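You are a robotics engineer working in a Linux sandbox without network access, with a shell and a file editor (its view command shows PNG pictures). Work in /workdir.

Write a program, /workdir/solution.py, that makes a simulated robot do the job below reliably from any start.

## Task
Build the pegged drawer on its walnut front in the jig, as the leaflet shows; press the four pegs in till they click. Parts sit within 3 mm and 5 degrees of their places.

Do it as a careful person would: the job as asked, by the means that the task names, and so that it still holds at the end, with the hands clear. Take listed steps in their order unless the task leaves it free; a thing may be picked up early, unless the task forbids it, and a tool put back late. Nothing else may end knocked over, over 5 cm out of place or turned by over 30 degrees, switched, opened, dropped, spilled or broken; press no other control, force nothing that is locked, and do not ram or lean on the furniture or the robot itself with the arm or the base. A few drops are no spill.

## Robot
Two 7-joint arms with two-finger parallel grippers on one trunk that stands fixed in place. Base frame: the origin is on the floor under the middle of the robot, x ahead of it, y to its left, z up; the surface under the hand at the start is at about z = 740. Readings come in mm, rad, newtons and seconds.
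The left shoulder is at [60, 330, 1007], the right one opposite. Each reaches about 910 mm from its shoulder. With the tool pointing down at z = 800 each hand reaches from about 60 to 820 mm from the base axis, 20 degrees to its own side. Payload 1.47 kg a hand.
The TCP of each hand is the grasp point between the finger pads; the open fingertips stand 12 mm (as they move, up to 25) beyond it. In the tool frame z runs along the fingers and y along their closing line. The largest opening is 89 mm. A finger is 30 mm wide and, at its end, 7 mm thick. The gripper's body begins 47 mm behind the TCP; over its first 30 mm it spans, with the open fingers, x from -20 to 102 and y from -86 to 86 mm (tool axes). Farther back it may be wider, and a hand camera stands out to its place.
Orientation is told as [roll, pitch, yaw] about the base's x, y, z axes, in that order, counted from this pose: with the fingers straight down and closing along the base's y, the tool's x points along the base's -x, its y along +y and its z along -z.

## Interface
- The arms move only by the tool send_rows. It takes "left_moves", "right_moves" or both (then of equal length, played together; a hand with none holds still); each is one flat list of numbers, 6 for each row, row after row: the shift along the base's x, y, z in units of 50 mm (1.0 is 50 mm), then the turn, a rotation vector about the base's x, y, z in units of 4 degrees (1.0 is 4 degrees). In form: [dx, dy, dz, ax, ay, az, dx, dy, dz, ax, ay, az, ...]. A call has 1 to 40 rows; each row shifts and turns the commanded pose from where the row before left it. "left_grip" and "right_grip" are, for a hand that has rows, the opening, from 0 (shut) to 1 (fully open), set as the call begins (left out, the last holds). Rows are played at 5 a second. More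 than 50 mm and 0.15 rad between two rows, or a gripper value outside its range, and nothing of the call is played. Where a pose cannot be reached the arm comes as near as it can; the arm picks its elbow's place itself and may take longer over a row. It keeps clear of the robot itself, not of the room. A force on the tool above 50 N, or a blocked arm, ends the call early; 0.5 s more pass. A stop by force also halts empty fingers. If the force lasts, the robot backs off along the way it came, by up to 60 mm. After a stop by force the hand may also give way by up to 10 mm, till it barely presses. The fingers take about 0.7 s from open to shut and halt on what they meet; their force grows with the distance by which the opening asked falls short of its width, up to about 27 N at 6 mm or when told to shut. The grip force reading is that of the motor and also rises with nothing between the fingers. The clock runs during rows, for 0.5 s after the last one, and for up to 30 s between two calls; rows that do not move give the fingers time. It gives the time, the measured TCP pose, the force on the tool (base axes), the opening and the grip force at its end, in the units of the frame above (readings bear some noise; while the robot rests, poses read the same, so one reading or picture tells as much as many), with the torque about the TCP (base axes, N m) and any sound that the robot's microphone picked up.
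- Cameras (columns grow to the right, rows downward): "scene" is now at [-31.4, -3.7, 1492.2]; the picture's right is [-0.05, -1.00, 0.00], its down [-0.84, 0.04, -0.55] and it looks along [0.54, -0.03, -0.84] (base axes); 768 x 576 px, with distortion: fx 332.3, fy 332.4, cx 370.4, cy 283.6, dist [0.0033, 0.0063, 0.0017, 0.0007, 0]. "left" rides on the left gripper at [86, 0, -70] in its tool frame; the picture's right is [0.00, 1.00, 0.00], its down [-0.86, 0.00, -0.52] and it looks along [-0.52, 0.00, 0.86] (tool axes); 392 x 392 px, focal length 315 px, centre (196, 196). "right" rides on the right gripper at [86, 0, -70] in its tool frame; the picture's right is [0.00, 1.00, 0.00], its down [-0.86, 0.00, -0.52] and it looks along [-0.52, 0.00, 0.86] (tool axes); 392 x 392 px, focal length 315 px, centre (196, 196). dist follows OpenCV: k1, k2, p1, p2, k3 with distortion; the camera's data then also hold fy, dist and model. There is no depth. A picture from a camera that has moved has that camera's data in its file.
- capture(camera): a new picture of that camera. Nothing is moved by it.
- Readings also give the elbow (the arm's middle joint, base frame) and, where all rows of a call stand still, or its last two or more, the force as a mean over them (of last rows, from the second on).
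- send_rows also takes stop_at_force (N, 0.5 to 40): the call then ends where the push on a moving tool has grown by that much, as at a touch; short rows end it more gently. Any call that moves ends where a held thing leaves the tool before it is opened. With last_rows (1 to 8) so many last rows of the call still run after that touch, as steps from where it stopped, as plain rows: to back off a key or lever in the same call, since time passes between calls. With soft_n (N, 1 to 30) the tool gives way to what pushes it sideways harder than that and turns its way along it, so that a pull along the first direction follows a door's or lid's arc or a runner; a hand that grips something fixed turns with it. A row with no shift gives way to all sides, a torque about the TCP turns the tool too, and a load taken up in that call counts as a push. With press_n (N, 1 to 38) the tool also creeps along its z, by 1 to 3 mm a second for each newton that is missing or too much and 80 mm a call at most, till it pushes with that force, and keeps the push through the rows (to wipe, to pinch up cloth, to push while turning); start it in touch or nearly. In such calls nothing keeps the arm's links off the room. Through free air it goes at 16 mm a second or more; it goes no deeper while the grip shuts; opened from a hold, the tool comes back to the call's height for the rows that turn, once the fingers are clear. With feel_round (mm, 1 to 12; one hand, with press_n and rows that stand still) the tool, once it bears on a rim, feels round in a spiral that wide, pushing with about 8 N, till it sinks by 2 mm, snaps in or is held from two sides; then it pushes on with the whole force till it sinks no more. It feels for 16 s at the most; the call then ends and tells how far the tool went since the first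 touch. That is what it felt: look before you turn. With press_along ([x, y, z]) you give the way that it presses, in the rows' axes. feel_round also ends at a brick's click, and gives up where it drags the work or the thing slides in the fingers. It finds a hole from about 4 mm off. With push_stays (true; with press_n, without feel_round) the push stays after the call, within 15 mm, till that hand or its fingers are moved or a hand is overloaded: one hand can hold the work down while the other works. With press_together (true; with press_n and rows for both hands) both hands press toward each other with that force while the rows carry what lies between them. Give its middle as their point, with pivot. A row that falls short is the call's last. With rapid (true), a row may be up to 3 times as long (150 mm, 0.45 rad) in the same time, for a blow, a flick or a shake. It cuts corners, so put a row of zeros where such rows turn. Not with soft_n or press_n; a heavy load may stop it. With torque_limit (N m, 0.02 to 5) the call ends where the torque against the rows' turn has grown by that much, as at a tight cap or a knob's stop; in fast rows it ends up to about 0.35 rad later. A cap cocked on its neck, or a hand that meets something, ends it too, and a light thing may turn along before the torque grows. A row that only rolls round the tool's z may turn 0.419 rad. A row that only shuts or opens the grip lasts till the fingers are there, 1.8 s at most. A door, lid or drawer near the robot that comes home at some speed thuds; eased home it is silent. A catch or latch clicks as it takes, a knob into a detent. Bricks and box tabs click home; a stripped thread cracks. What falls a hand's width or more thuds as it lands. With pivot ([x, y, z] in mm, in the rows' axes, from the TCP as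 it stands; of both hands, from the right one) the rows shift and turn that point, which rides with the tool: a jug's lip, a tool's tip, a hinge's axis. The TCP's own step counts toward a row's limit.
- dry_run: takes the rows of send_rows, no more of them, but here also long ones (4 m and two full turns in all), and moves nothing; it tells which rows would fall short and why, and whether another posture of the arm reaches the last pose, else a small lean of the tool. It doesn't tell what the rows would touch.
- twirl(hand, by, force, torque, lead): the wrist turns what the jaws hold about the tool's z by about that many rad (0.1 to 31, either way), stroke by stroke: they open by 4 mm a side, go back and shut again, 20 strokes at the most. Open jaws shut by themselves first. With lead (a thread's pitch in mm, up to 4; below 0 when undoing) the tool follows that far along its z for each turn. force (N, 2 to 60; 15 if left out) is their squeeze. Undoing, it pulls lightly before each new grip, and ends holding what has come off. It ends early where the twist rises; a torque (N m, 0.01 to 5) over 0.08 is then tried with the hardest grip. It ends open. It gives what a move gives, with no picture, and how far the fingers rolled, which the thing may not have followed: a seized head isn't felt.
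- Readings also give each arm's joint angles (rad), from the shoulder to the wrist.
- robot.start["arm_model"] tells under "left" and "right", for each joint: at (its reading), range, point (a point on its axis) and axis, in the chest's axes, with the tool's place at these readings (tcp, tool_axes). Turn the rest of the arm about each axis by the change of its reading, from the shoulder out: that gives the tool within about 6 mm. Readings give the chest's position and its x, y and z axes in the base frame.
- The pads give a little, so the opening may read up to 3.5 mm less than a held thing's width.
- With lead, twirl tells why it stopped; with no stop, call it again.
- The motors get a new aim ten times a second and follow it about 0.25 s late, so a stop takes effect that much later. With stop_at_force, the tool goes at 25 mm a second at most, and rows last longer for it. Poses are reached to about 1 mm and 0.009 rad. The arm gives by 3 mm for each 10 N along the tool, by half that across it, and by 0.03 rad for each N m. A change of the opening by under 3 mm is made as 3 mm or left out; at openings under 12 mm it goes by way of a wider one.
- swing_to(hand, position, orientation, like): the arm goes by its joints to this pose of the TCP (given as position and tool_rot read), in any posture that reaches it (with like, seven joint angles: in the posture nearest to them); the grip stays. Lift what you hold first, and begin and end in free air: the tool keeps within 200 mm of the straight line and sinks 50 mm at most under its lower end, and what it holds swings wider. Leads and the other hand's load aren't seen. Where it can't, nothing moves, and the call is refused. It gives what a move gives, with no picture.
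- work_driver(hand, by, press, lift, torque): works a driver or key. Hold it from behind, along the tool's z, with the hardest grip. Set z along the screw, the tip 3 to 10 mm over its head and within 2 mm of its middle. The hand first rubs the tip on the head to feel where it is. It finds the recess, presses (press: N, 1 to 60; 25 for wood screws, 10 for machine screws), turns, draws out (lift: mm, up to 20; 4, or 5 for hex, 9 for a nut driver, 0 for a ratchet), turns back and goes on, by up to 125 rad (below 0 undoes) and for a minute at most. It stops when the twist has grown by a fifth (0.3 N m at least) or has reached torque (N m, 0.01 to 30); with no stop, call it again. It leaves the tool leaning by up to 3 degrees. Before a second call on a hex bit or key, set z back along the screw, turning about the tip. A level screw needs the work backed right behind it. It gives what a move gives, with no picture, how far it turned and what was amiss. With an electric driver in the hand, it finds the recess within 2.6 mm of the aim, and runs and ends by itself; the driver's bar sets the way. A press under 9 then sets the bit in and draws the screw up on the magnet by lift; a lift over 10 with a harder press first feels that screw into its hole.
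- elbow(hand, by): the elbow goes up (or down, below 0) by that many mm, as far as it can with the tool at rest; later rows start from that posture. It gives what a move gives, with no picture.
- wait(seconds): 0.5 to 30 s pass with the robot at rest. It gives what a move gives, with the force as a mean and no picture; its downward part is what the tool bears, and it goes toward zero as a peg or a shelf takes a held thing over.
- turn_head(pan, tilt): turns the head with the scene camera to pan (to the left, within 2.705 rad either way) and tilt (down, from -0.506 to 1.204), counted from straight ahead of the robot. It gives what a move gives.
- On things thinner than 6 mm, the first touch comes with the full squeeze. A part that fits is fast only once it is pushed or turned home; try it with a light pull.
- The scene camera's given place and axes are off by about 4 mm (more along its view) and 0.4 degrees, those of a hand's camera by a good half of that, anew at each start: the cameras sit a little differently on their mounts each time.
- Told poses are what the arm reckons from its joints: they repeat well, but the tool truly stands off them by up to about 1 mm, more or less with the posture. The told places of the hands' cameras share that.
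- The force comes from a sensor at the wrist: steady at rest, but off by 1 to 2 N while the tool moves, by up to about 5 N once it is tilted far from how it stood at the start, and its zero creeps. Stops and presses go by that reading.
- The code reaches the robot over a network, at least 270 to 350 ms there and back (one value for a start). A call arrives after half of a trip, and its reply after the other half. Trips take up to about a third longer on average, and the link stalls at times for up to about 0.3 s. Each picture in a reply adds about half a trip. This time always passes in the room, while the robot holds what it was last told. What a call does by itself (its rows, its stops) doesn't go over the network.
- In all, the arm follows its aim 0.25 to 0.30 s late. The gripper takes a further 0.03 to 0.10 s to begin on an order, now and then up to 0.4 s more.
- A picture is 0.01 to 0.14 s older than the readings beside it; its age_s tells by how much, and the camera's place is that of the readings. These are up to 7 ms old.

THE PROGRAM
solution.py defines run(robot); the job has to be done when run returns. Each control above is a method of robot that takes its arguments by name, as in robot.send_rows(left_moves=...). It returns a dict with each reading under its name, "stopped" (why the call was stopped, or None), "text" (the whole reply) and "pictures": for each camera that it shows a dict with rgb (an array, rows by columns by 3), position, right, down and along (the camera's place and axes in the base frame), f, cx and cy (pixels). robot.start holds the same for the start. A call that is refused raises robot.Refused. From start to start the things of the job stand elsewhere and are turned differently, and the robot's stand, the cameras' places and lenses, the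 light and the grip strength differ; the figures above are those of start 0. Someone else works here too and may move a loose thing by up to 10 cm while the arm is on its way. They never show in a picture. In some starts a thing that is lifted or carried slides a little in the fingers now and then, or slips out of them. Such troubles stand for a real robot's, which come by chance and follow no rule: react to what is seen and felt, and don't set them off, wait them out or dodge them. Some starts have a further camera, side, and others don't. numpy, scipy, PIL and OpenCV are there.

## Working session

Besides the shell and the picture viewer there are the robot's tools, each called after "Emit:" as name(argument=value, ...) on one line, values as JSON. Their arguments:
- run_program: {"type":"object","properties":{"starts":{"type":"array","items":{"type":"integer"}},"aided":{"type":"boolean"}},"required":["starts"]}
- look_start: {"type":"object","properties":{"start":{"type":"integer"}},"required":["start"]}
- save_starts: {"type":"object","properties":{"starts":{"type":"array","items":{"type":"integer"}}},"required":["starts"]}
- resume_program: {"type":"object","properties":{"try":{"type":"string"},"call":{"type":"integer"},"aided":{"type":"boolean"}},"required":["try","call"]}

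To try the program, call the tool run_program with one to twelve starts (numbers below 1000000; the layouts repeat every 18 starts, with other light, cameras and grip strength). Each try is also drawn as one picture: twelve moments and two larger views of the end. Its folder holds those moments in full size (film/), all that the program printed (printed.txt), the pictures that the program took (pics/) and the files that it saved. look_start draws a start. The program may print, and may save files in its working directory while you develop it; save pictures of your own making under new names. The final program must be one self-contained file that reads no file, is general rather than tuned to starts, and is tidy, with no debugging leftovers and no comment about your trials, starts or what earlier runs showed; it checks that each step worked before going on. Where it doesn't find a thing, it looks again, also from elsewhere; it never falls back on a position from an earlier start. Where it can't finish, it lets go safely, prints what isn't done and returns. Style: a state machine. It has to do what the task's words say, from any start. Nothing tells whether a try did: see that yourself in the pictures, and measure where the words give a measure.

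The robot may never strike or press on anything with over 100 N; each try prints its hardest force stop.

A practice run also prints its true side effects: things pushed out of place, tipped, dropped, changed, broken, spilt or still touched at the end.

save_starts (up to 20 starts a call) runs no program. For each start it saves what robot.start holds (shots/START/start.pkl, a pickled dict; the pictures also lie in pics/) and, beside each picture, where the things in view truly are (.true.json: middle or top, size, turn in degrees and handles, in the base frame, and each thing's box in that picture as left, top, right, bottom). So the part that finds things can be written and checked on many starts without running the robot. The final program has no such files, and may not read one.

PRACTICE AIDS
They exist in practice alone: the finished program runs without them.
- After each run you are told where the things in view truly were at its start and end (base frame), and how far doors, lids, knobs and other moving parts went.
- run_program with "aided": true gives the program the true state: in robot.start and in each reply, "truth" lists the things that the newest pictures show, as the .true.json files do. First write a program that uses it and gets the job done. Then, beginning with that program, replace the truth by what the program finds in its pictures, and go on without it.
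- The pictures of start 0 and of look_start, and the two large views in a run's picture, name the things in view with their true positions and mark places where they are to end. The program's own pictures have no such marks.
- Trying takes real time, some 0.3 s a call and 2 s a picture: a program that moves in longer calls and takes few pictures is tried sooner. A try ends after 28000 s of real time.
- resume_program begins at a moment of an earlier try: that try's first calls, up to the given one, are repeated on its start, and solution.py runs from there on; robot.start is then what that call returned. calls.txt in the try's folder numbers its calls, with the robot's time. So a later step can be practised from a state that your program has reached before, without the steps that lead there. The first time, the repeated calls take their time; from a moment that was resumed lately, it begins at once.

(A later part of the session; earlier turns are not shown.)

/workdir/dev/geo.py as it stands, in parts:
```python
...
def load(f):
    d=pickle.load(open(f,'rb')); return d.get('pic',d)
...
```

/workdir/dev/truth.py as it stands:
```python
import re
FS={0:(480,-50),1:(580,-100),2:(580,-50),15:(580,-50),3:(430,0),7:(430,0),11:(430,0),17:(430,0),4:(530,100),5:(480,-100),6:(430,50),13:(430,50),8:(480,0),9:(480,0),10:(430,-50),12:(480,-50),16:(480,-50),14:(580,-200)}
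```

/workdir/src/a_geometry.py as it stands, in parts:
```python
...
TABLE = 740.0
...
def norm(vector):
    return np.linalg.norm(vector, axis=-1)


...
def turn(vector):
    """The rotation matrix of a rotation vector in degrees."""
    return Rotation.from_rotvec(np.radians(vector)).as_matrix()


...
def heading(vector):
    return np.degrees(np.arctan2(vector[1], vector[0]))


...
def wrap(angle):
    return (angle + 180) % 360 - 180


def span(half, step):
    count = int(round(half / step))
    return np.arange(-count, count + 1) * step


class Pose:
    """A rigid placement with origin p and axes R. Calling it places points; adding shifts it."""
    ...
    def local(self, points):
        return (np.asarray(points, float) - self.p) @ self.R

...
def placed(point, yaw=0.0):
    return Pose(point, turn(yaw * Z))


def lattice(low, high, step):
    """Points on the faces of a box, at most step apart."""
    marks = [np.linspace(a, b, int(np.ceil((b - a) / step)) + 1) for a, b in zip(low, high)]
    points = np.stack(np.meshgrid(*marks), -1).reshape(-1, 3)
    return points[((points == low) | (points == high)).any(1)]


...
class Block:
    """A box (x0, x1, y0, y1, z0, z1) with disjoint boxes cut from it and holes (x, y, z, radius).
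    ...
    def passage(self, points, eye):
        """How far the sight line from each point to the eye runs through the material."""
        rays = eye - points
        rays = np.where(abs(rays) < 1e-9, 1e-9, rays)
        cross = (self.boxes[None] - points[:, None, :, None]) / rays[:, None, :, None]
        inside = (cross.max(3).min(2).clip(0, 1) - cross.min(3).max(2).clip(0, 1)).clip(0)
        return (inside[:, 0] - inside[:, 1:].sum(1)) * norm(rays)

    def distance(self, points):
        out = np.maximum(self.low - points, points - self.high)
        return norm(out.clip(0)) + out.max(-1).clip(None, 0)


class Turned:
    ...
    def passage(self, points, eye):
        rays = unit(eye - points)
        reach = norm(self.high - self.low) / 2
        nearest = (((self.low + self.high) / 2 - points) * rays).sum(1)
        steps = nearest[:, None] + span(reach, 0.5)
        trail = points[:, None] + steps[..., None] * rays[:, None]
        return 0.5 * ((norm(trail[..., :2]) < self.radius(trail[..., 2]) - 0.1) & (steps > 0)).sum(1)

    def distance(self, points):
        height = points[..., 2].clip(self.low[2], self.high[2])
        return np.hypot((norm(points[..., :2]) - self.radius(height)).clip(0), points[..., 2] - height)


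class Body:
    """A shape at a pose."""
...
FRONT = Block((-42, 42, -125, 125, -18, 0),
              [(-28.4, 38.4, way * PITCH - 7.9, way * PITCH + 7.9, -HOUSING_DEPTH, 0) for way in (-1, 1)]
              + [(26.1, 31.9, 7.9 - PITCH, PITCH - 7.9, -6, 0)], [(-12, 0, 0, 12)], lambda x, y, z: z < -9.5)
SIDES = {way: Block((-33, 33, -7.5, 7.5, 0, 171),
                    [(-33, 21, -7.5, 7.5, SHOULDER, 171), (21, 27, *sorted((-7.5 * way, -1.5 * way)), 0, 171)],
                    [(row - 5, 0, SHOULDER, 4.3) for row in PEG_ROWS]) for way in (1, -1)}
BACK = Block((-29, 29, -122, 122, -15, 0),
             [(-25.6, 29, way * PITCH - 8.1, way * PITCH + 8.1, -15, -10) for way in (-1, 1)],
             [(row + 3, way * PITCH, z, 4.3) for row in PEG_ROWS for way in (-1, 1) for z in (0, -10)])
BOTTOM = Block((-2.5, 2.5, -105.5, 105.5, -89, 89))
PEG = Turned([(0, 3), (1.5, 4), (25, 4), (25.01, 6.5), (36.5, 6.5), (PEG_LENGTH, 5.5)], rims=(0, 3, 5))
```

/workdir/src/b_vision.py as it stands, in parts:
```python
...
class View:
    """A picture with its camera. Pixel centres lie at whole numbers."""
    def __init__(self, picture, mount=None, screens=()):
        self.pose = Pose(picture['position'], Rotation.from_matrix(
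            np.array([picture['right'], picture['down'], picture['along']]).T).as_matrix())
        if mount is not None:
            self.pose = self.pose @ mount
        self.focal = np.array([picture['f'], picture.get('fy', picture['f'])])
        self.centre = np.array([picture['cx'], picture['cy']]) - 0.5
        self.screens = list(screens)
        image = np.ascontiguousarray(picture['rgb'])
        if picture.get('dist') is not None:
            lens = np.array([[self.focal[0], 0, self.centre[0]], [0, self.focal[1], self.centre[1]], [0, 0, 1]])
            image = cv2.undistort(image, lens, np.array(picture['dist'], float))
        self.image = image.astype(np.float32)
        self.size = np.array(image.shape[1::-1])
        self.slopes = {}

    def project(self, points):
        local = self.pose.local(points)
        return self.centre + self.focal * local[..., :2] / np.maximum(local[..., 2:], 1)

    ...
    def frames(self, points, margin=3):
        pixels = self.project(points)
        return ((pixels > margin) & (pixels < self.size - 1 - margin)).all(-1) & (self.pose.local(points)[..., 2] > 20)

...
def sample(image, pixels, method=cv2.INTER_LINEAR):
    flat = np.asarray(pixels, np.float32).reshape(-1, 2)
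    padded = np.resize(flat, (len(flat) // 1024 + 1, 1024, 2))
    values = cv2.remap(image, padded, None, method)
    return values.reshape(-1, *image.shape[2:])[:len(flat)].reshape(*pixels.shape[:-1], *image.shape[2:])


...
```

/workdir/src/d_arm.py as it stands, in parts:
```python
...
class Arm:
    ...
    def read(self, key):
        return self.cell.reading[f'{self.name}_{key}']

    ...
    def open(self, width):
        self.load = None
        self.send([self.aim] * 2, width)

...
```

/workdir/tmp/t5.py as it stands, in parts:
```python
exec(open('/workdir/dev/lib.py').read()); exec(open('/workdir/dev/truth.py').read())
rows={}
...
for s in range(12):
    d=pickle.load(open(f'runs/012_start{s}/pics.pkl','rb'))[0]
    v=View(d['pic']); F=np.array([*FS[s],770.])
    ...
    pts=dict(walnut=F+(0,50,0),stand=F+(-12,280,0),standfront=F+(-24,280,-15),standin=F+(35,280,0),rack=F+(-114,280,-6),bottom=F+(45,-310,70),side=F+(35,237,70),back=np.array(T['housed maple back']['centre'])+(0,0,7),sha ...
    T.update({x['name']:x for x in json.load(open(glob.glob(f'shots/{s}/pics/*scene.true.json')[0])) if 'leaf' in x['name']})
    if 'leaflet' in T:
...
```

```bash
cd /workdir && sed -i "s/scene.true.json')\[0\])) if/scene.true.json')[0]))['things'] if/" tmp/t5.py && python3 tmp/t5.py
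```

```text
table       [-0.2  -0.17  4.81] [-0.34 -0.27  4.59] [-0.18 -0.1   5.01]
walnut      [ 0.52 -0.05 -0.31] [ 0.5  -0.08 -0.39] [ 0.53 -0.04 -0.2 ]
stand       [0.19 0.13 0.19] [ 0.19  0.12 -0.09] [0.21 0.15 0.23]
standfront  [ 0.12  0.1  -0.66] [ 0.02  0.03 -0.76] [0.2  0.13 0.02]
standin     [ 0.23  0.1  -0.4 ] [ 0.2   0.01 -0.61] [ 0.26  0.13 -0.33]
rack        [0.19 0.15 0.18] [ 0.13  0.12 -0.67] [0.23 0.16 0.23]
bottom      [ 0.32 -0.16 -0.17] [ 0.3  -0.18 -0.23] [ 0.34 -0.14 -0.11]
side        [ 0.32 -0.11  0.29] [ 0.3  -0.13  0.03] [ 0.34 -0.06  0.35]
back        [ 0.32 -0.06  0.55] [ 0.27 -0.09  0.35] [ 0.35 -0.03  0.63]
shade       [ 0.    0.   -0.22] [-0.02 -0.07 -0.52] [ 0.16  0.02 -0.05]
jig         [ 0.34 -0.11  0.17] [ 0.32 -0.14  0.07] [ 0.35 -0.08  0.33]
paper       [0.22 0.12 0.41] [0.22 0.11 0.27] [0.24 0.13 0.45]
```

View /workdir/tmp/m.png

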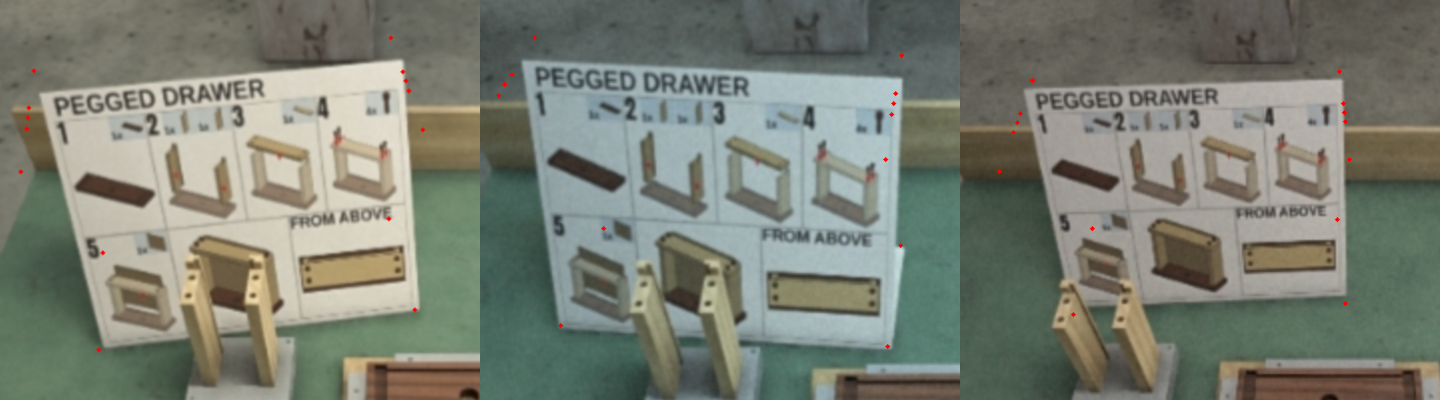

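```bash
cd /workdir && cat >> src/a_geometry.py <<'EOF'

# The fixtures have their origins on the table. The leaflet's origin is the middle of its foot.
JIG = Block((-66, 66, -155, 155, 0, 12))
JIG_BARS = [Block((-62, 62, -90, 90, 12, 24)), Block((-30, 30, -145, 145, 12, 24))]
SIDE_STAND = Block((-59, 47, -61.5, 61.5, 0, 30))
BOTTOM_STAND = Block((-24, 24, -120, 120, 0, 30))
RACK_HOLES = (-54, -18, 18, 54)
RACK = Block((-20, 20, -75.5, 75.5, 0, 24), holes=[(0, y, 24, 4.3) for y in RACK_HOLES])
LEAFLET = Block((0, 4, -210, 210, 0, 306))
LEAFLET_PROP = Block((110, 193, -210, 210, 0, 190))
EOF
cat > src/c_finding.py <<'EOF'


# ---------------------------------------------------------------- finding things by colour

# log(red / green) and log(blue / green), each less that of the table's green mat
COLOURS = {'mat': (0, 0), 'grey': (0.2, 0.13), 'maple': (0.32, -0.11), 'walnut': (0.52, -0.05), 'red': (1.2, 0)}


def colour_maps(view):
    """For each colour, how well each pixel matches it, from 0 to 1."""
    if view.colours is None:
        red, green, blue = np.log(cv2.GaussianBlur(view.image, (0, 0), 0.7) + 4).transpose(2, 0, 1)
        tones = np.stack([red - green, blue - green, green], -1)
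        lit = tones[(green > 3.9) & (green < 5.4)]
        greenness = -np.maximum(lit[:, 0], lit[:, 1]) - lit[:, :2].mean(1)
        mat = np.median(lit[greenness > 0.75 * np.percentile(greenness, 96)], axis=0)
        tones -= mat
        misses = {name: norm(tones[..., :2] - colour) for name, colour in COLOURS.items()}
        darkness = np.clip(-tones[..., 2] / 0.6, 0, 1) * (tones[..., 1] > -0.1)
        misses['maple'] += 0.12 * darkness
        weights = {name: np.exp(-miss / 0.03) for name, miss in misses.items()}
        total = sum(weights.values()) + np.exp(-0.25 / 0.03)
        bright = np.clip((tones[..., 2] + 2.0) / 0.5, 0, 1)
        view.colours = {name: np.float32(bright * weight / total) for name, weight in weights.items()}
    return view.colours


def covered(view, bodies, grow=1):
    """The pixels that the bodies and the grippers take up."""
    mask = np.zeros(view.image.shape[:2], np.uint8)
    for body in [*bodies, *view.screens]:
        points = body.pose(lattice(body.shape.low, body.shape.high, 40))
        points = points[view.pose.local(points)[:, 2] > 15]
        if len(points) > 2:
            cv2.fillConvexPoly(mask, cv2.convexHull(np.int32(view.project(points).round())), 1)
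    return cv2.dilate(mask, np.ones((2 * grow + 1,) * 2, np.uint8)) > 0


def table_spots(step, about=None, radius=None):
    """A grid of places on the table: all that the arms can reach, or those about a point."""
    centre, half = ((550, 0), (420, 800)) if about is None else (about, (radius, radius))
    grid = np.meshgrid(centre[0] + span(half[0], step), centre[1] + span(half[1], step), TABLE)
    return np.stack(grid, -1).reshape(-1, 3)


def spot(view, pieces, yaws, spots, known=(), rim=9.0):
    """The best pose on the table for a thing made of (shape, pose, colour) pieces, and its score from 0 to 1.

    The score tells how well the pieces have their colours, and the table round the first piece has the mat's.
    """
    hidden = covered(view, known)
    maps = {name: np.where(hidden, np.float32(0.55), image) for name, image in colour_maps(view).items()}
    shape, pose, colour = pieces[0]
    corners = Body('', shape, pose).corners()
    low, high = corners.min(0), corners.max(0)
    probes = lattice(low, high, norm(high - low) / 5)
    probes = (probes + pose((shape.low + shape.high) / 2)) / 2
    plausible = sample(np.where(hidden, 0, maps[colour]), view.project(spots + probes.mean(0)), cv2.INTER_NEAREST)
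    spots = spots[view.frames(spots) & (cv2.dilate(np.float32(plausible[:, None]), None)[:, 0] > 0.5)]
    samples = []
    for shape, pose, colour in pieces:
        points = lattice(shape.low, shape.high, norm(shape.high - shape.low) / 14)
        middle = (shape.low + shape.high) / 2
        points = points[shape.distance(points) < 1.5] if isinstance(shape, Turned) else points
        samples.append((pose(points), pose(middle + (points - middle) * (1 - 3 / (shape.high - shape.low))), colour))
    ring = lattice(low - rim, high + rim, norm(high - low) / 14)
    ring = ring[(ring[:, 2] == low[2] - rim) & ((ring[:, :2] <= low[:2] - rim) | (ring[:, :2] >= high[:2] + rim)).any(1)]
    samples.append((ring * (1, 1, 0), ring * (1, 1, 0), 'mat'))
    best = None, 0.0
    tiles = np.round(spots[:, :2] / 150)
    for tile, yaw in itertools.product(np.unique(tiles, axis=0), yaws):
        here = spots[(tiles == tile).all(1)]
        frame = placed(here.mean(0), yaw)
        eye = frame.local(view.pose.p)
        shares = {}
        for surface, inner, colour in samples:
            seen = np.all([shape.passage(pose.local(surface), pose.local(eye)) < 1 for shape, pose, _ in pieces], axis=0)
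            if seen.any():
                points = here[:, None] + inner[seen][::seen.sum() // 60 + 1] @ frame.R.T
                shares.setdefault(colour, []).append(sample(maps[colour], view.project(points)).mean(1))
        scores = np.prod([np.mean(share, axis=0) for share in shares.values()], axis=0) ** (1 / len(shares))
        if scores.max() > best[1]:
            best = placed(here[scores.argmax()], yaw), scores.max()
    return best


UPRIGHT = span(15, 5)
SIDE_SLOTS = {way: Pose((0, 35 * way, 6)) for way in (1, -1)}
BOTTOM_SLOT = Pose((0, 0, 95))
LEAFLET_LEAN = Pose(R=turn(30 * Y))
PEG_LYING = Pose((-19, 0, 3.8), turn(85 * Y))
LOOKS = {
    'jig': [(JIG, Pose(), 'maple'), (FRONT, Pose(30 * Z), 'walnut')] + [(bar, Pose(), 'grey') for bar in JIG_BARS],
    'bottom stand': [(BOTTOM_STAND, Pose(), 'grey'), (BOTTOM, BOTTOM_SLOT, 'maple')],
    'side stand': [(SIDE_STAND, Pose(), 'grey')] + [(SIDES[way], slot, 'maple') for way, slot in SIDE_SLOTS.items()],
    'rack': [(RACK, Pose(), 'grey')],
    'leaflet': [(LEAFLET, LEAFLET_LEAN, 'grey')],
    'back': [(BACK, Pose(15 * Z), 'maple')],
    'peg': [(PEG, PEG_LYING, 'walnut')],
}
EOF
python3 - <<'EOF'
s=open('/workdir/src/b_vision.py').read()
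s=s.replace("        self.slopes = {}\n","        self.slopes, self.colours = {}, None\n")
open('/workdir/src/b_vision.py','w').write(s)
s=open('/workdir/src/c_finding.py').read()
s=s.replace("""    probes = lattice(low, high, norm(high - low) / 5)
    probes = (probes + pose((shape.low + shape.high) / 2)) / 2
    plausible = sample(np.where(hidden, 0, maps[colour]), view.project(spots + probes.mean(0)), cv2.INTER_NEAREST)
    spots = spots[view.frames(spots) & (cv2.dilate(np.float32(plausible[:, None]), None)[:, 0] > 0.5)]
""","""    probes = [pose(Body('', shape, Pose()).corners() * 0.7 + 0.15 * (shape.low + shape.high)) for shape, pose, _ in pieces]
    for (_, _, colour), points in zip(pieces[:2], probes):
        pixels = view.project(spots[:, None] + np.vstack([points, points.mean(0)]))
        spots = spots[view.frames(spots) & (sample(maps[colour] * ~hidden, pixels).max(1) > 0.5)]
""")
open('/workdir/src/c_finding.py','w').write(s)
EOF
cat > tmp/t6.py <<'EOF'
exec(open('/workdir/dev/lib.py').read()); exec(open('/workdir/dev/truth.py').read())
import time
ims=[]
for s in map(int,sys.argv[1:]):
    d=pickle.load(open(f'runs/012_start{s}/pics.pkl','rb'))[0]
    v=View(d['pic']); F=np.array([*FS[s],740.]); T=d['truth']+json.load(open(glob.glob(f'shots/{s}/pics/*scene.true.json')[0]))['things']
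    g=lambda n:[t for t in T if n in t['name'] and (n!='peg' or t['tilt']>20)]
    tr={'jig':(F,0),'bottom stand':(F+(48,-310,0),0),'side stand':(F+(35,280,0),0),'rack':(F+(-100,280,0),0),'back':(g('back')[0]['centre'],g('back')[0]['yaw']+90)}
    if g('leaf'): l=g('leaf')[0]; tr['leaflet']=(placed(l['centre'],l['yaw']+90)((-96,0,0)),l['yaw']+90)
    if g('peg'): tr['peg']=(g('peg')[0]['centre'],g('peg')[0]['yaw'])
    known=[];out=f'{s}: ';t=time.time()
    for name,pieces in LOOKS.items():
        yaws={'back':np.arange(0,180,4),'peg':np.arange(0,360,20),'leaflet':span(30,5)}.get(name,UPRIGHT)
        p,sc=spot(v,pieces,yaws,table_spots({'peg':3,'leaflet':10}.get(name,5)),known,rim=5 if name=='peg' else 9)
        if p is None: out+=f'{name} none | '; continue
        known+=[Body(name,sh,p@po) for sh,po,_ in pieces]
        if name=='rack': known.append(Body('p',Block((-8,8,-62,62,24,42)),p))
        e=np.r_[(p.p-tr[name][0])[:2],wrap(2*(heading(p.R[:,0])-tr[name][1]))/2].round().astype(int) if name in tr else p.p[:2]
        out+=f'{name[:4]} {sc:.2f} {e} | '
    print(out,'%.0fs'%(time.time()-t))
    m=colour_maps(v); im=np.zeros(v.image.shape)
    for k,c in dict(mat=(0,90,0),grey=(200,200,200),maple=(0,220,255),walnut=(0,0,255),red=(255,0,255)).items(): im+=m[k][...,None]*c
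    ims.append(im[60:420].astype(np.uint8))
tile(ims[:4],2)
EOF
python3 tmp/t6.py 4 6 8 11 0 1 2 3 5 7 9 10
```

```text
4: jig 0.70 [-10  -5   0] | bott 0.87 [-3 -5  0] | side 0.91 [-10 -10   0] | rack 0.90 [ -5 -10   0] | leaf 0.83 [680. 230.] | back 0.72 [-9  1  1] | peg 0.69 [22 -5 46] |  6s
6: jig 0.76 [5 0 0] | bott 0.92 [-3  0  0] | side 0.92 [5 0 0] | rack 0.90 [5 0 0] | leaf 0.80 [ 4 -3 -2] | back 0.98 [ 6  0 -1] | peg 0.68 [ 357 -878   19] |  8s
8: jig 0.77 [0 5 0] | bott 0.94 [-3  5  0] | side 0.95 [ 5 10  0] | rack 0.92 [ 0 10  0] | leaf 0.85 [-13  13   0] | back 0.96 [3 6 2] | peg 0.67 [ 291 -712  -17] |  6s
11: jig 0.79 [5 0 0] | bott 0.87 [2 0 0] | side 0.94 [5 5 0] | rack 0.88 [ 5 -5  0] | leaf 0.88 [ 5 -1  0] | back 0.83 [ 5 -1 -1] | peg 0.69 [ 368 -717  -32] |  6s
0: jig 0.77 [5 0 0] | bott 0.92 [2 0 0] | side 0.94 [5 5 5] | rack 0.89 [10  5 -5] | leaf 0.85 [660.  80.] | back 0.94 [ 7  2 -1] | peg 0.69 [ 379 -926   56] |  6s
1: jig 0.79 [ 0 -5  0] | bott 0.75 [ -3 -10   5] | side 0.90 [10  0  0] | rack 0.88 [ 5  0 -5] | leaf 0.85 [ 6 -2  0] | back 0.89 [ 1 -4  0] | peg 0.62 [ 847. -618.] |  5s
2: jig 0.84 [-5 -5  0] | bott 0.95 [ -3 -10   0] | side 0.96 [0 0 0] | rack 0.92 [ 225 -150   -5] | leaf 0.83 [-22 -39   5] | back 0.89 [ -3 -11   0] | peg 0.62 [ 303 -902  -39] |  5s
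3: jig 0.78 [15  0  0] | bott 0.91 [12 -5  0] | side 0.94 [15  5  0] | rack 0.92 [15  5  0] | leaf 0.85 [ 4 -4  2] | back 0.79 [625 265 -85] | peg 0.68 [ 703. -528.] |  6s
5: jig 0.74 [ 10 -10   0] | bott 0.91 [  7 -20   0] | side 0.89 [15 -5  0] | rack 0.89 [15 -5  0] | leaf 0.86 [-32 -32  -2] | back 0.85 [  1 -21   1] | peg 0.71 [ 763. -627.] |  6s
7: jig 0.79 [0 5 0] | bott 0.91 [-3  5  0] | side 0.93 [0 5 0] | rack 0.92 [0 5 0] | leaf 0.87 [-21  17  -8] | back 0.90 [-1 24  1] | peg 0.66 [ 433 -634  -25] |  7s
9: jig 0.75 [5 5 0] | bott 0.85 [-3  0  0] | side 0.92 [10  5  0] | rack 0.91 [5 5 0] | leaf 0.83 [  0 -68  -1] | back 0.75 [555 120  42] | peg 0.68 [ 367 -568  -64] |  8s
10: jig 0.80 [0 5 0] | bott 0.90 [-3  5  0] | side 0.92 [ 5 10  5] | rack 0.90 [5 5 0] | leaf 0.85 [-19  -4   1] | back 0.81 [586  50  37] | peg 0.64 [ 685. -561.] |  7s
```

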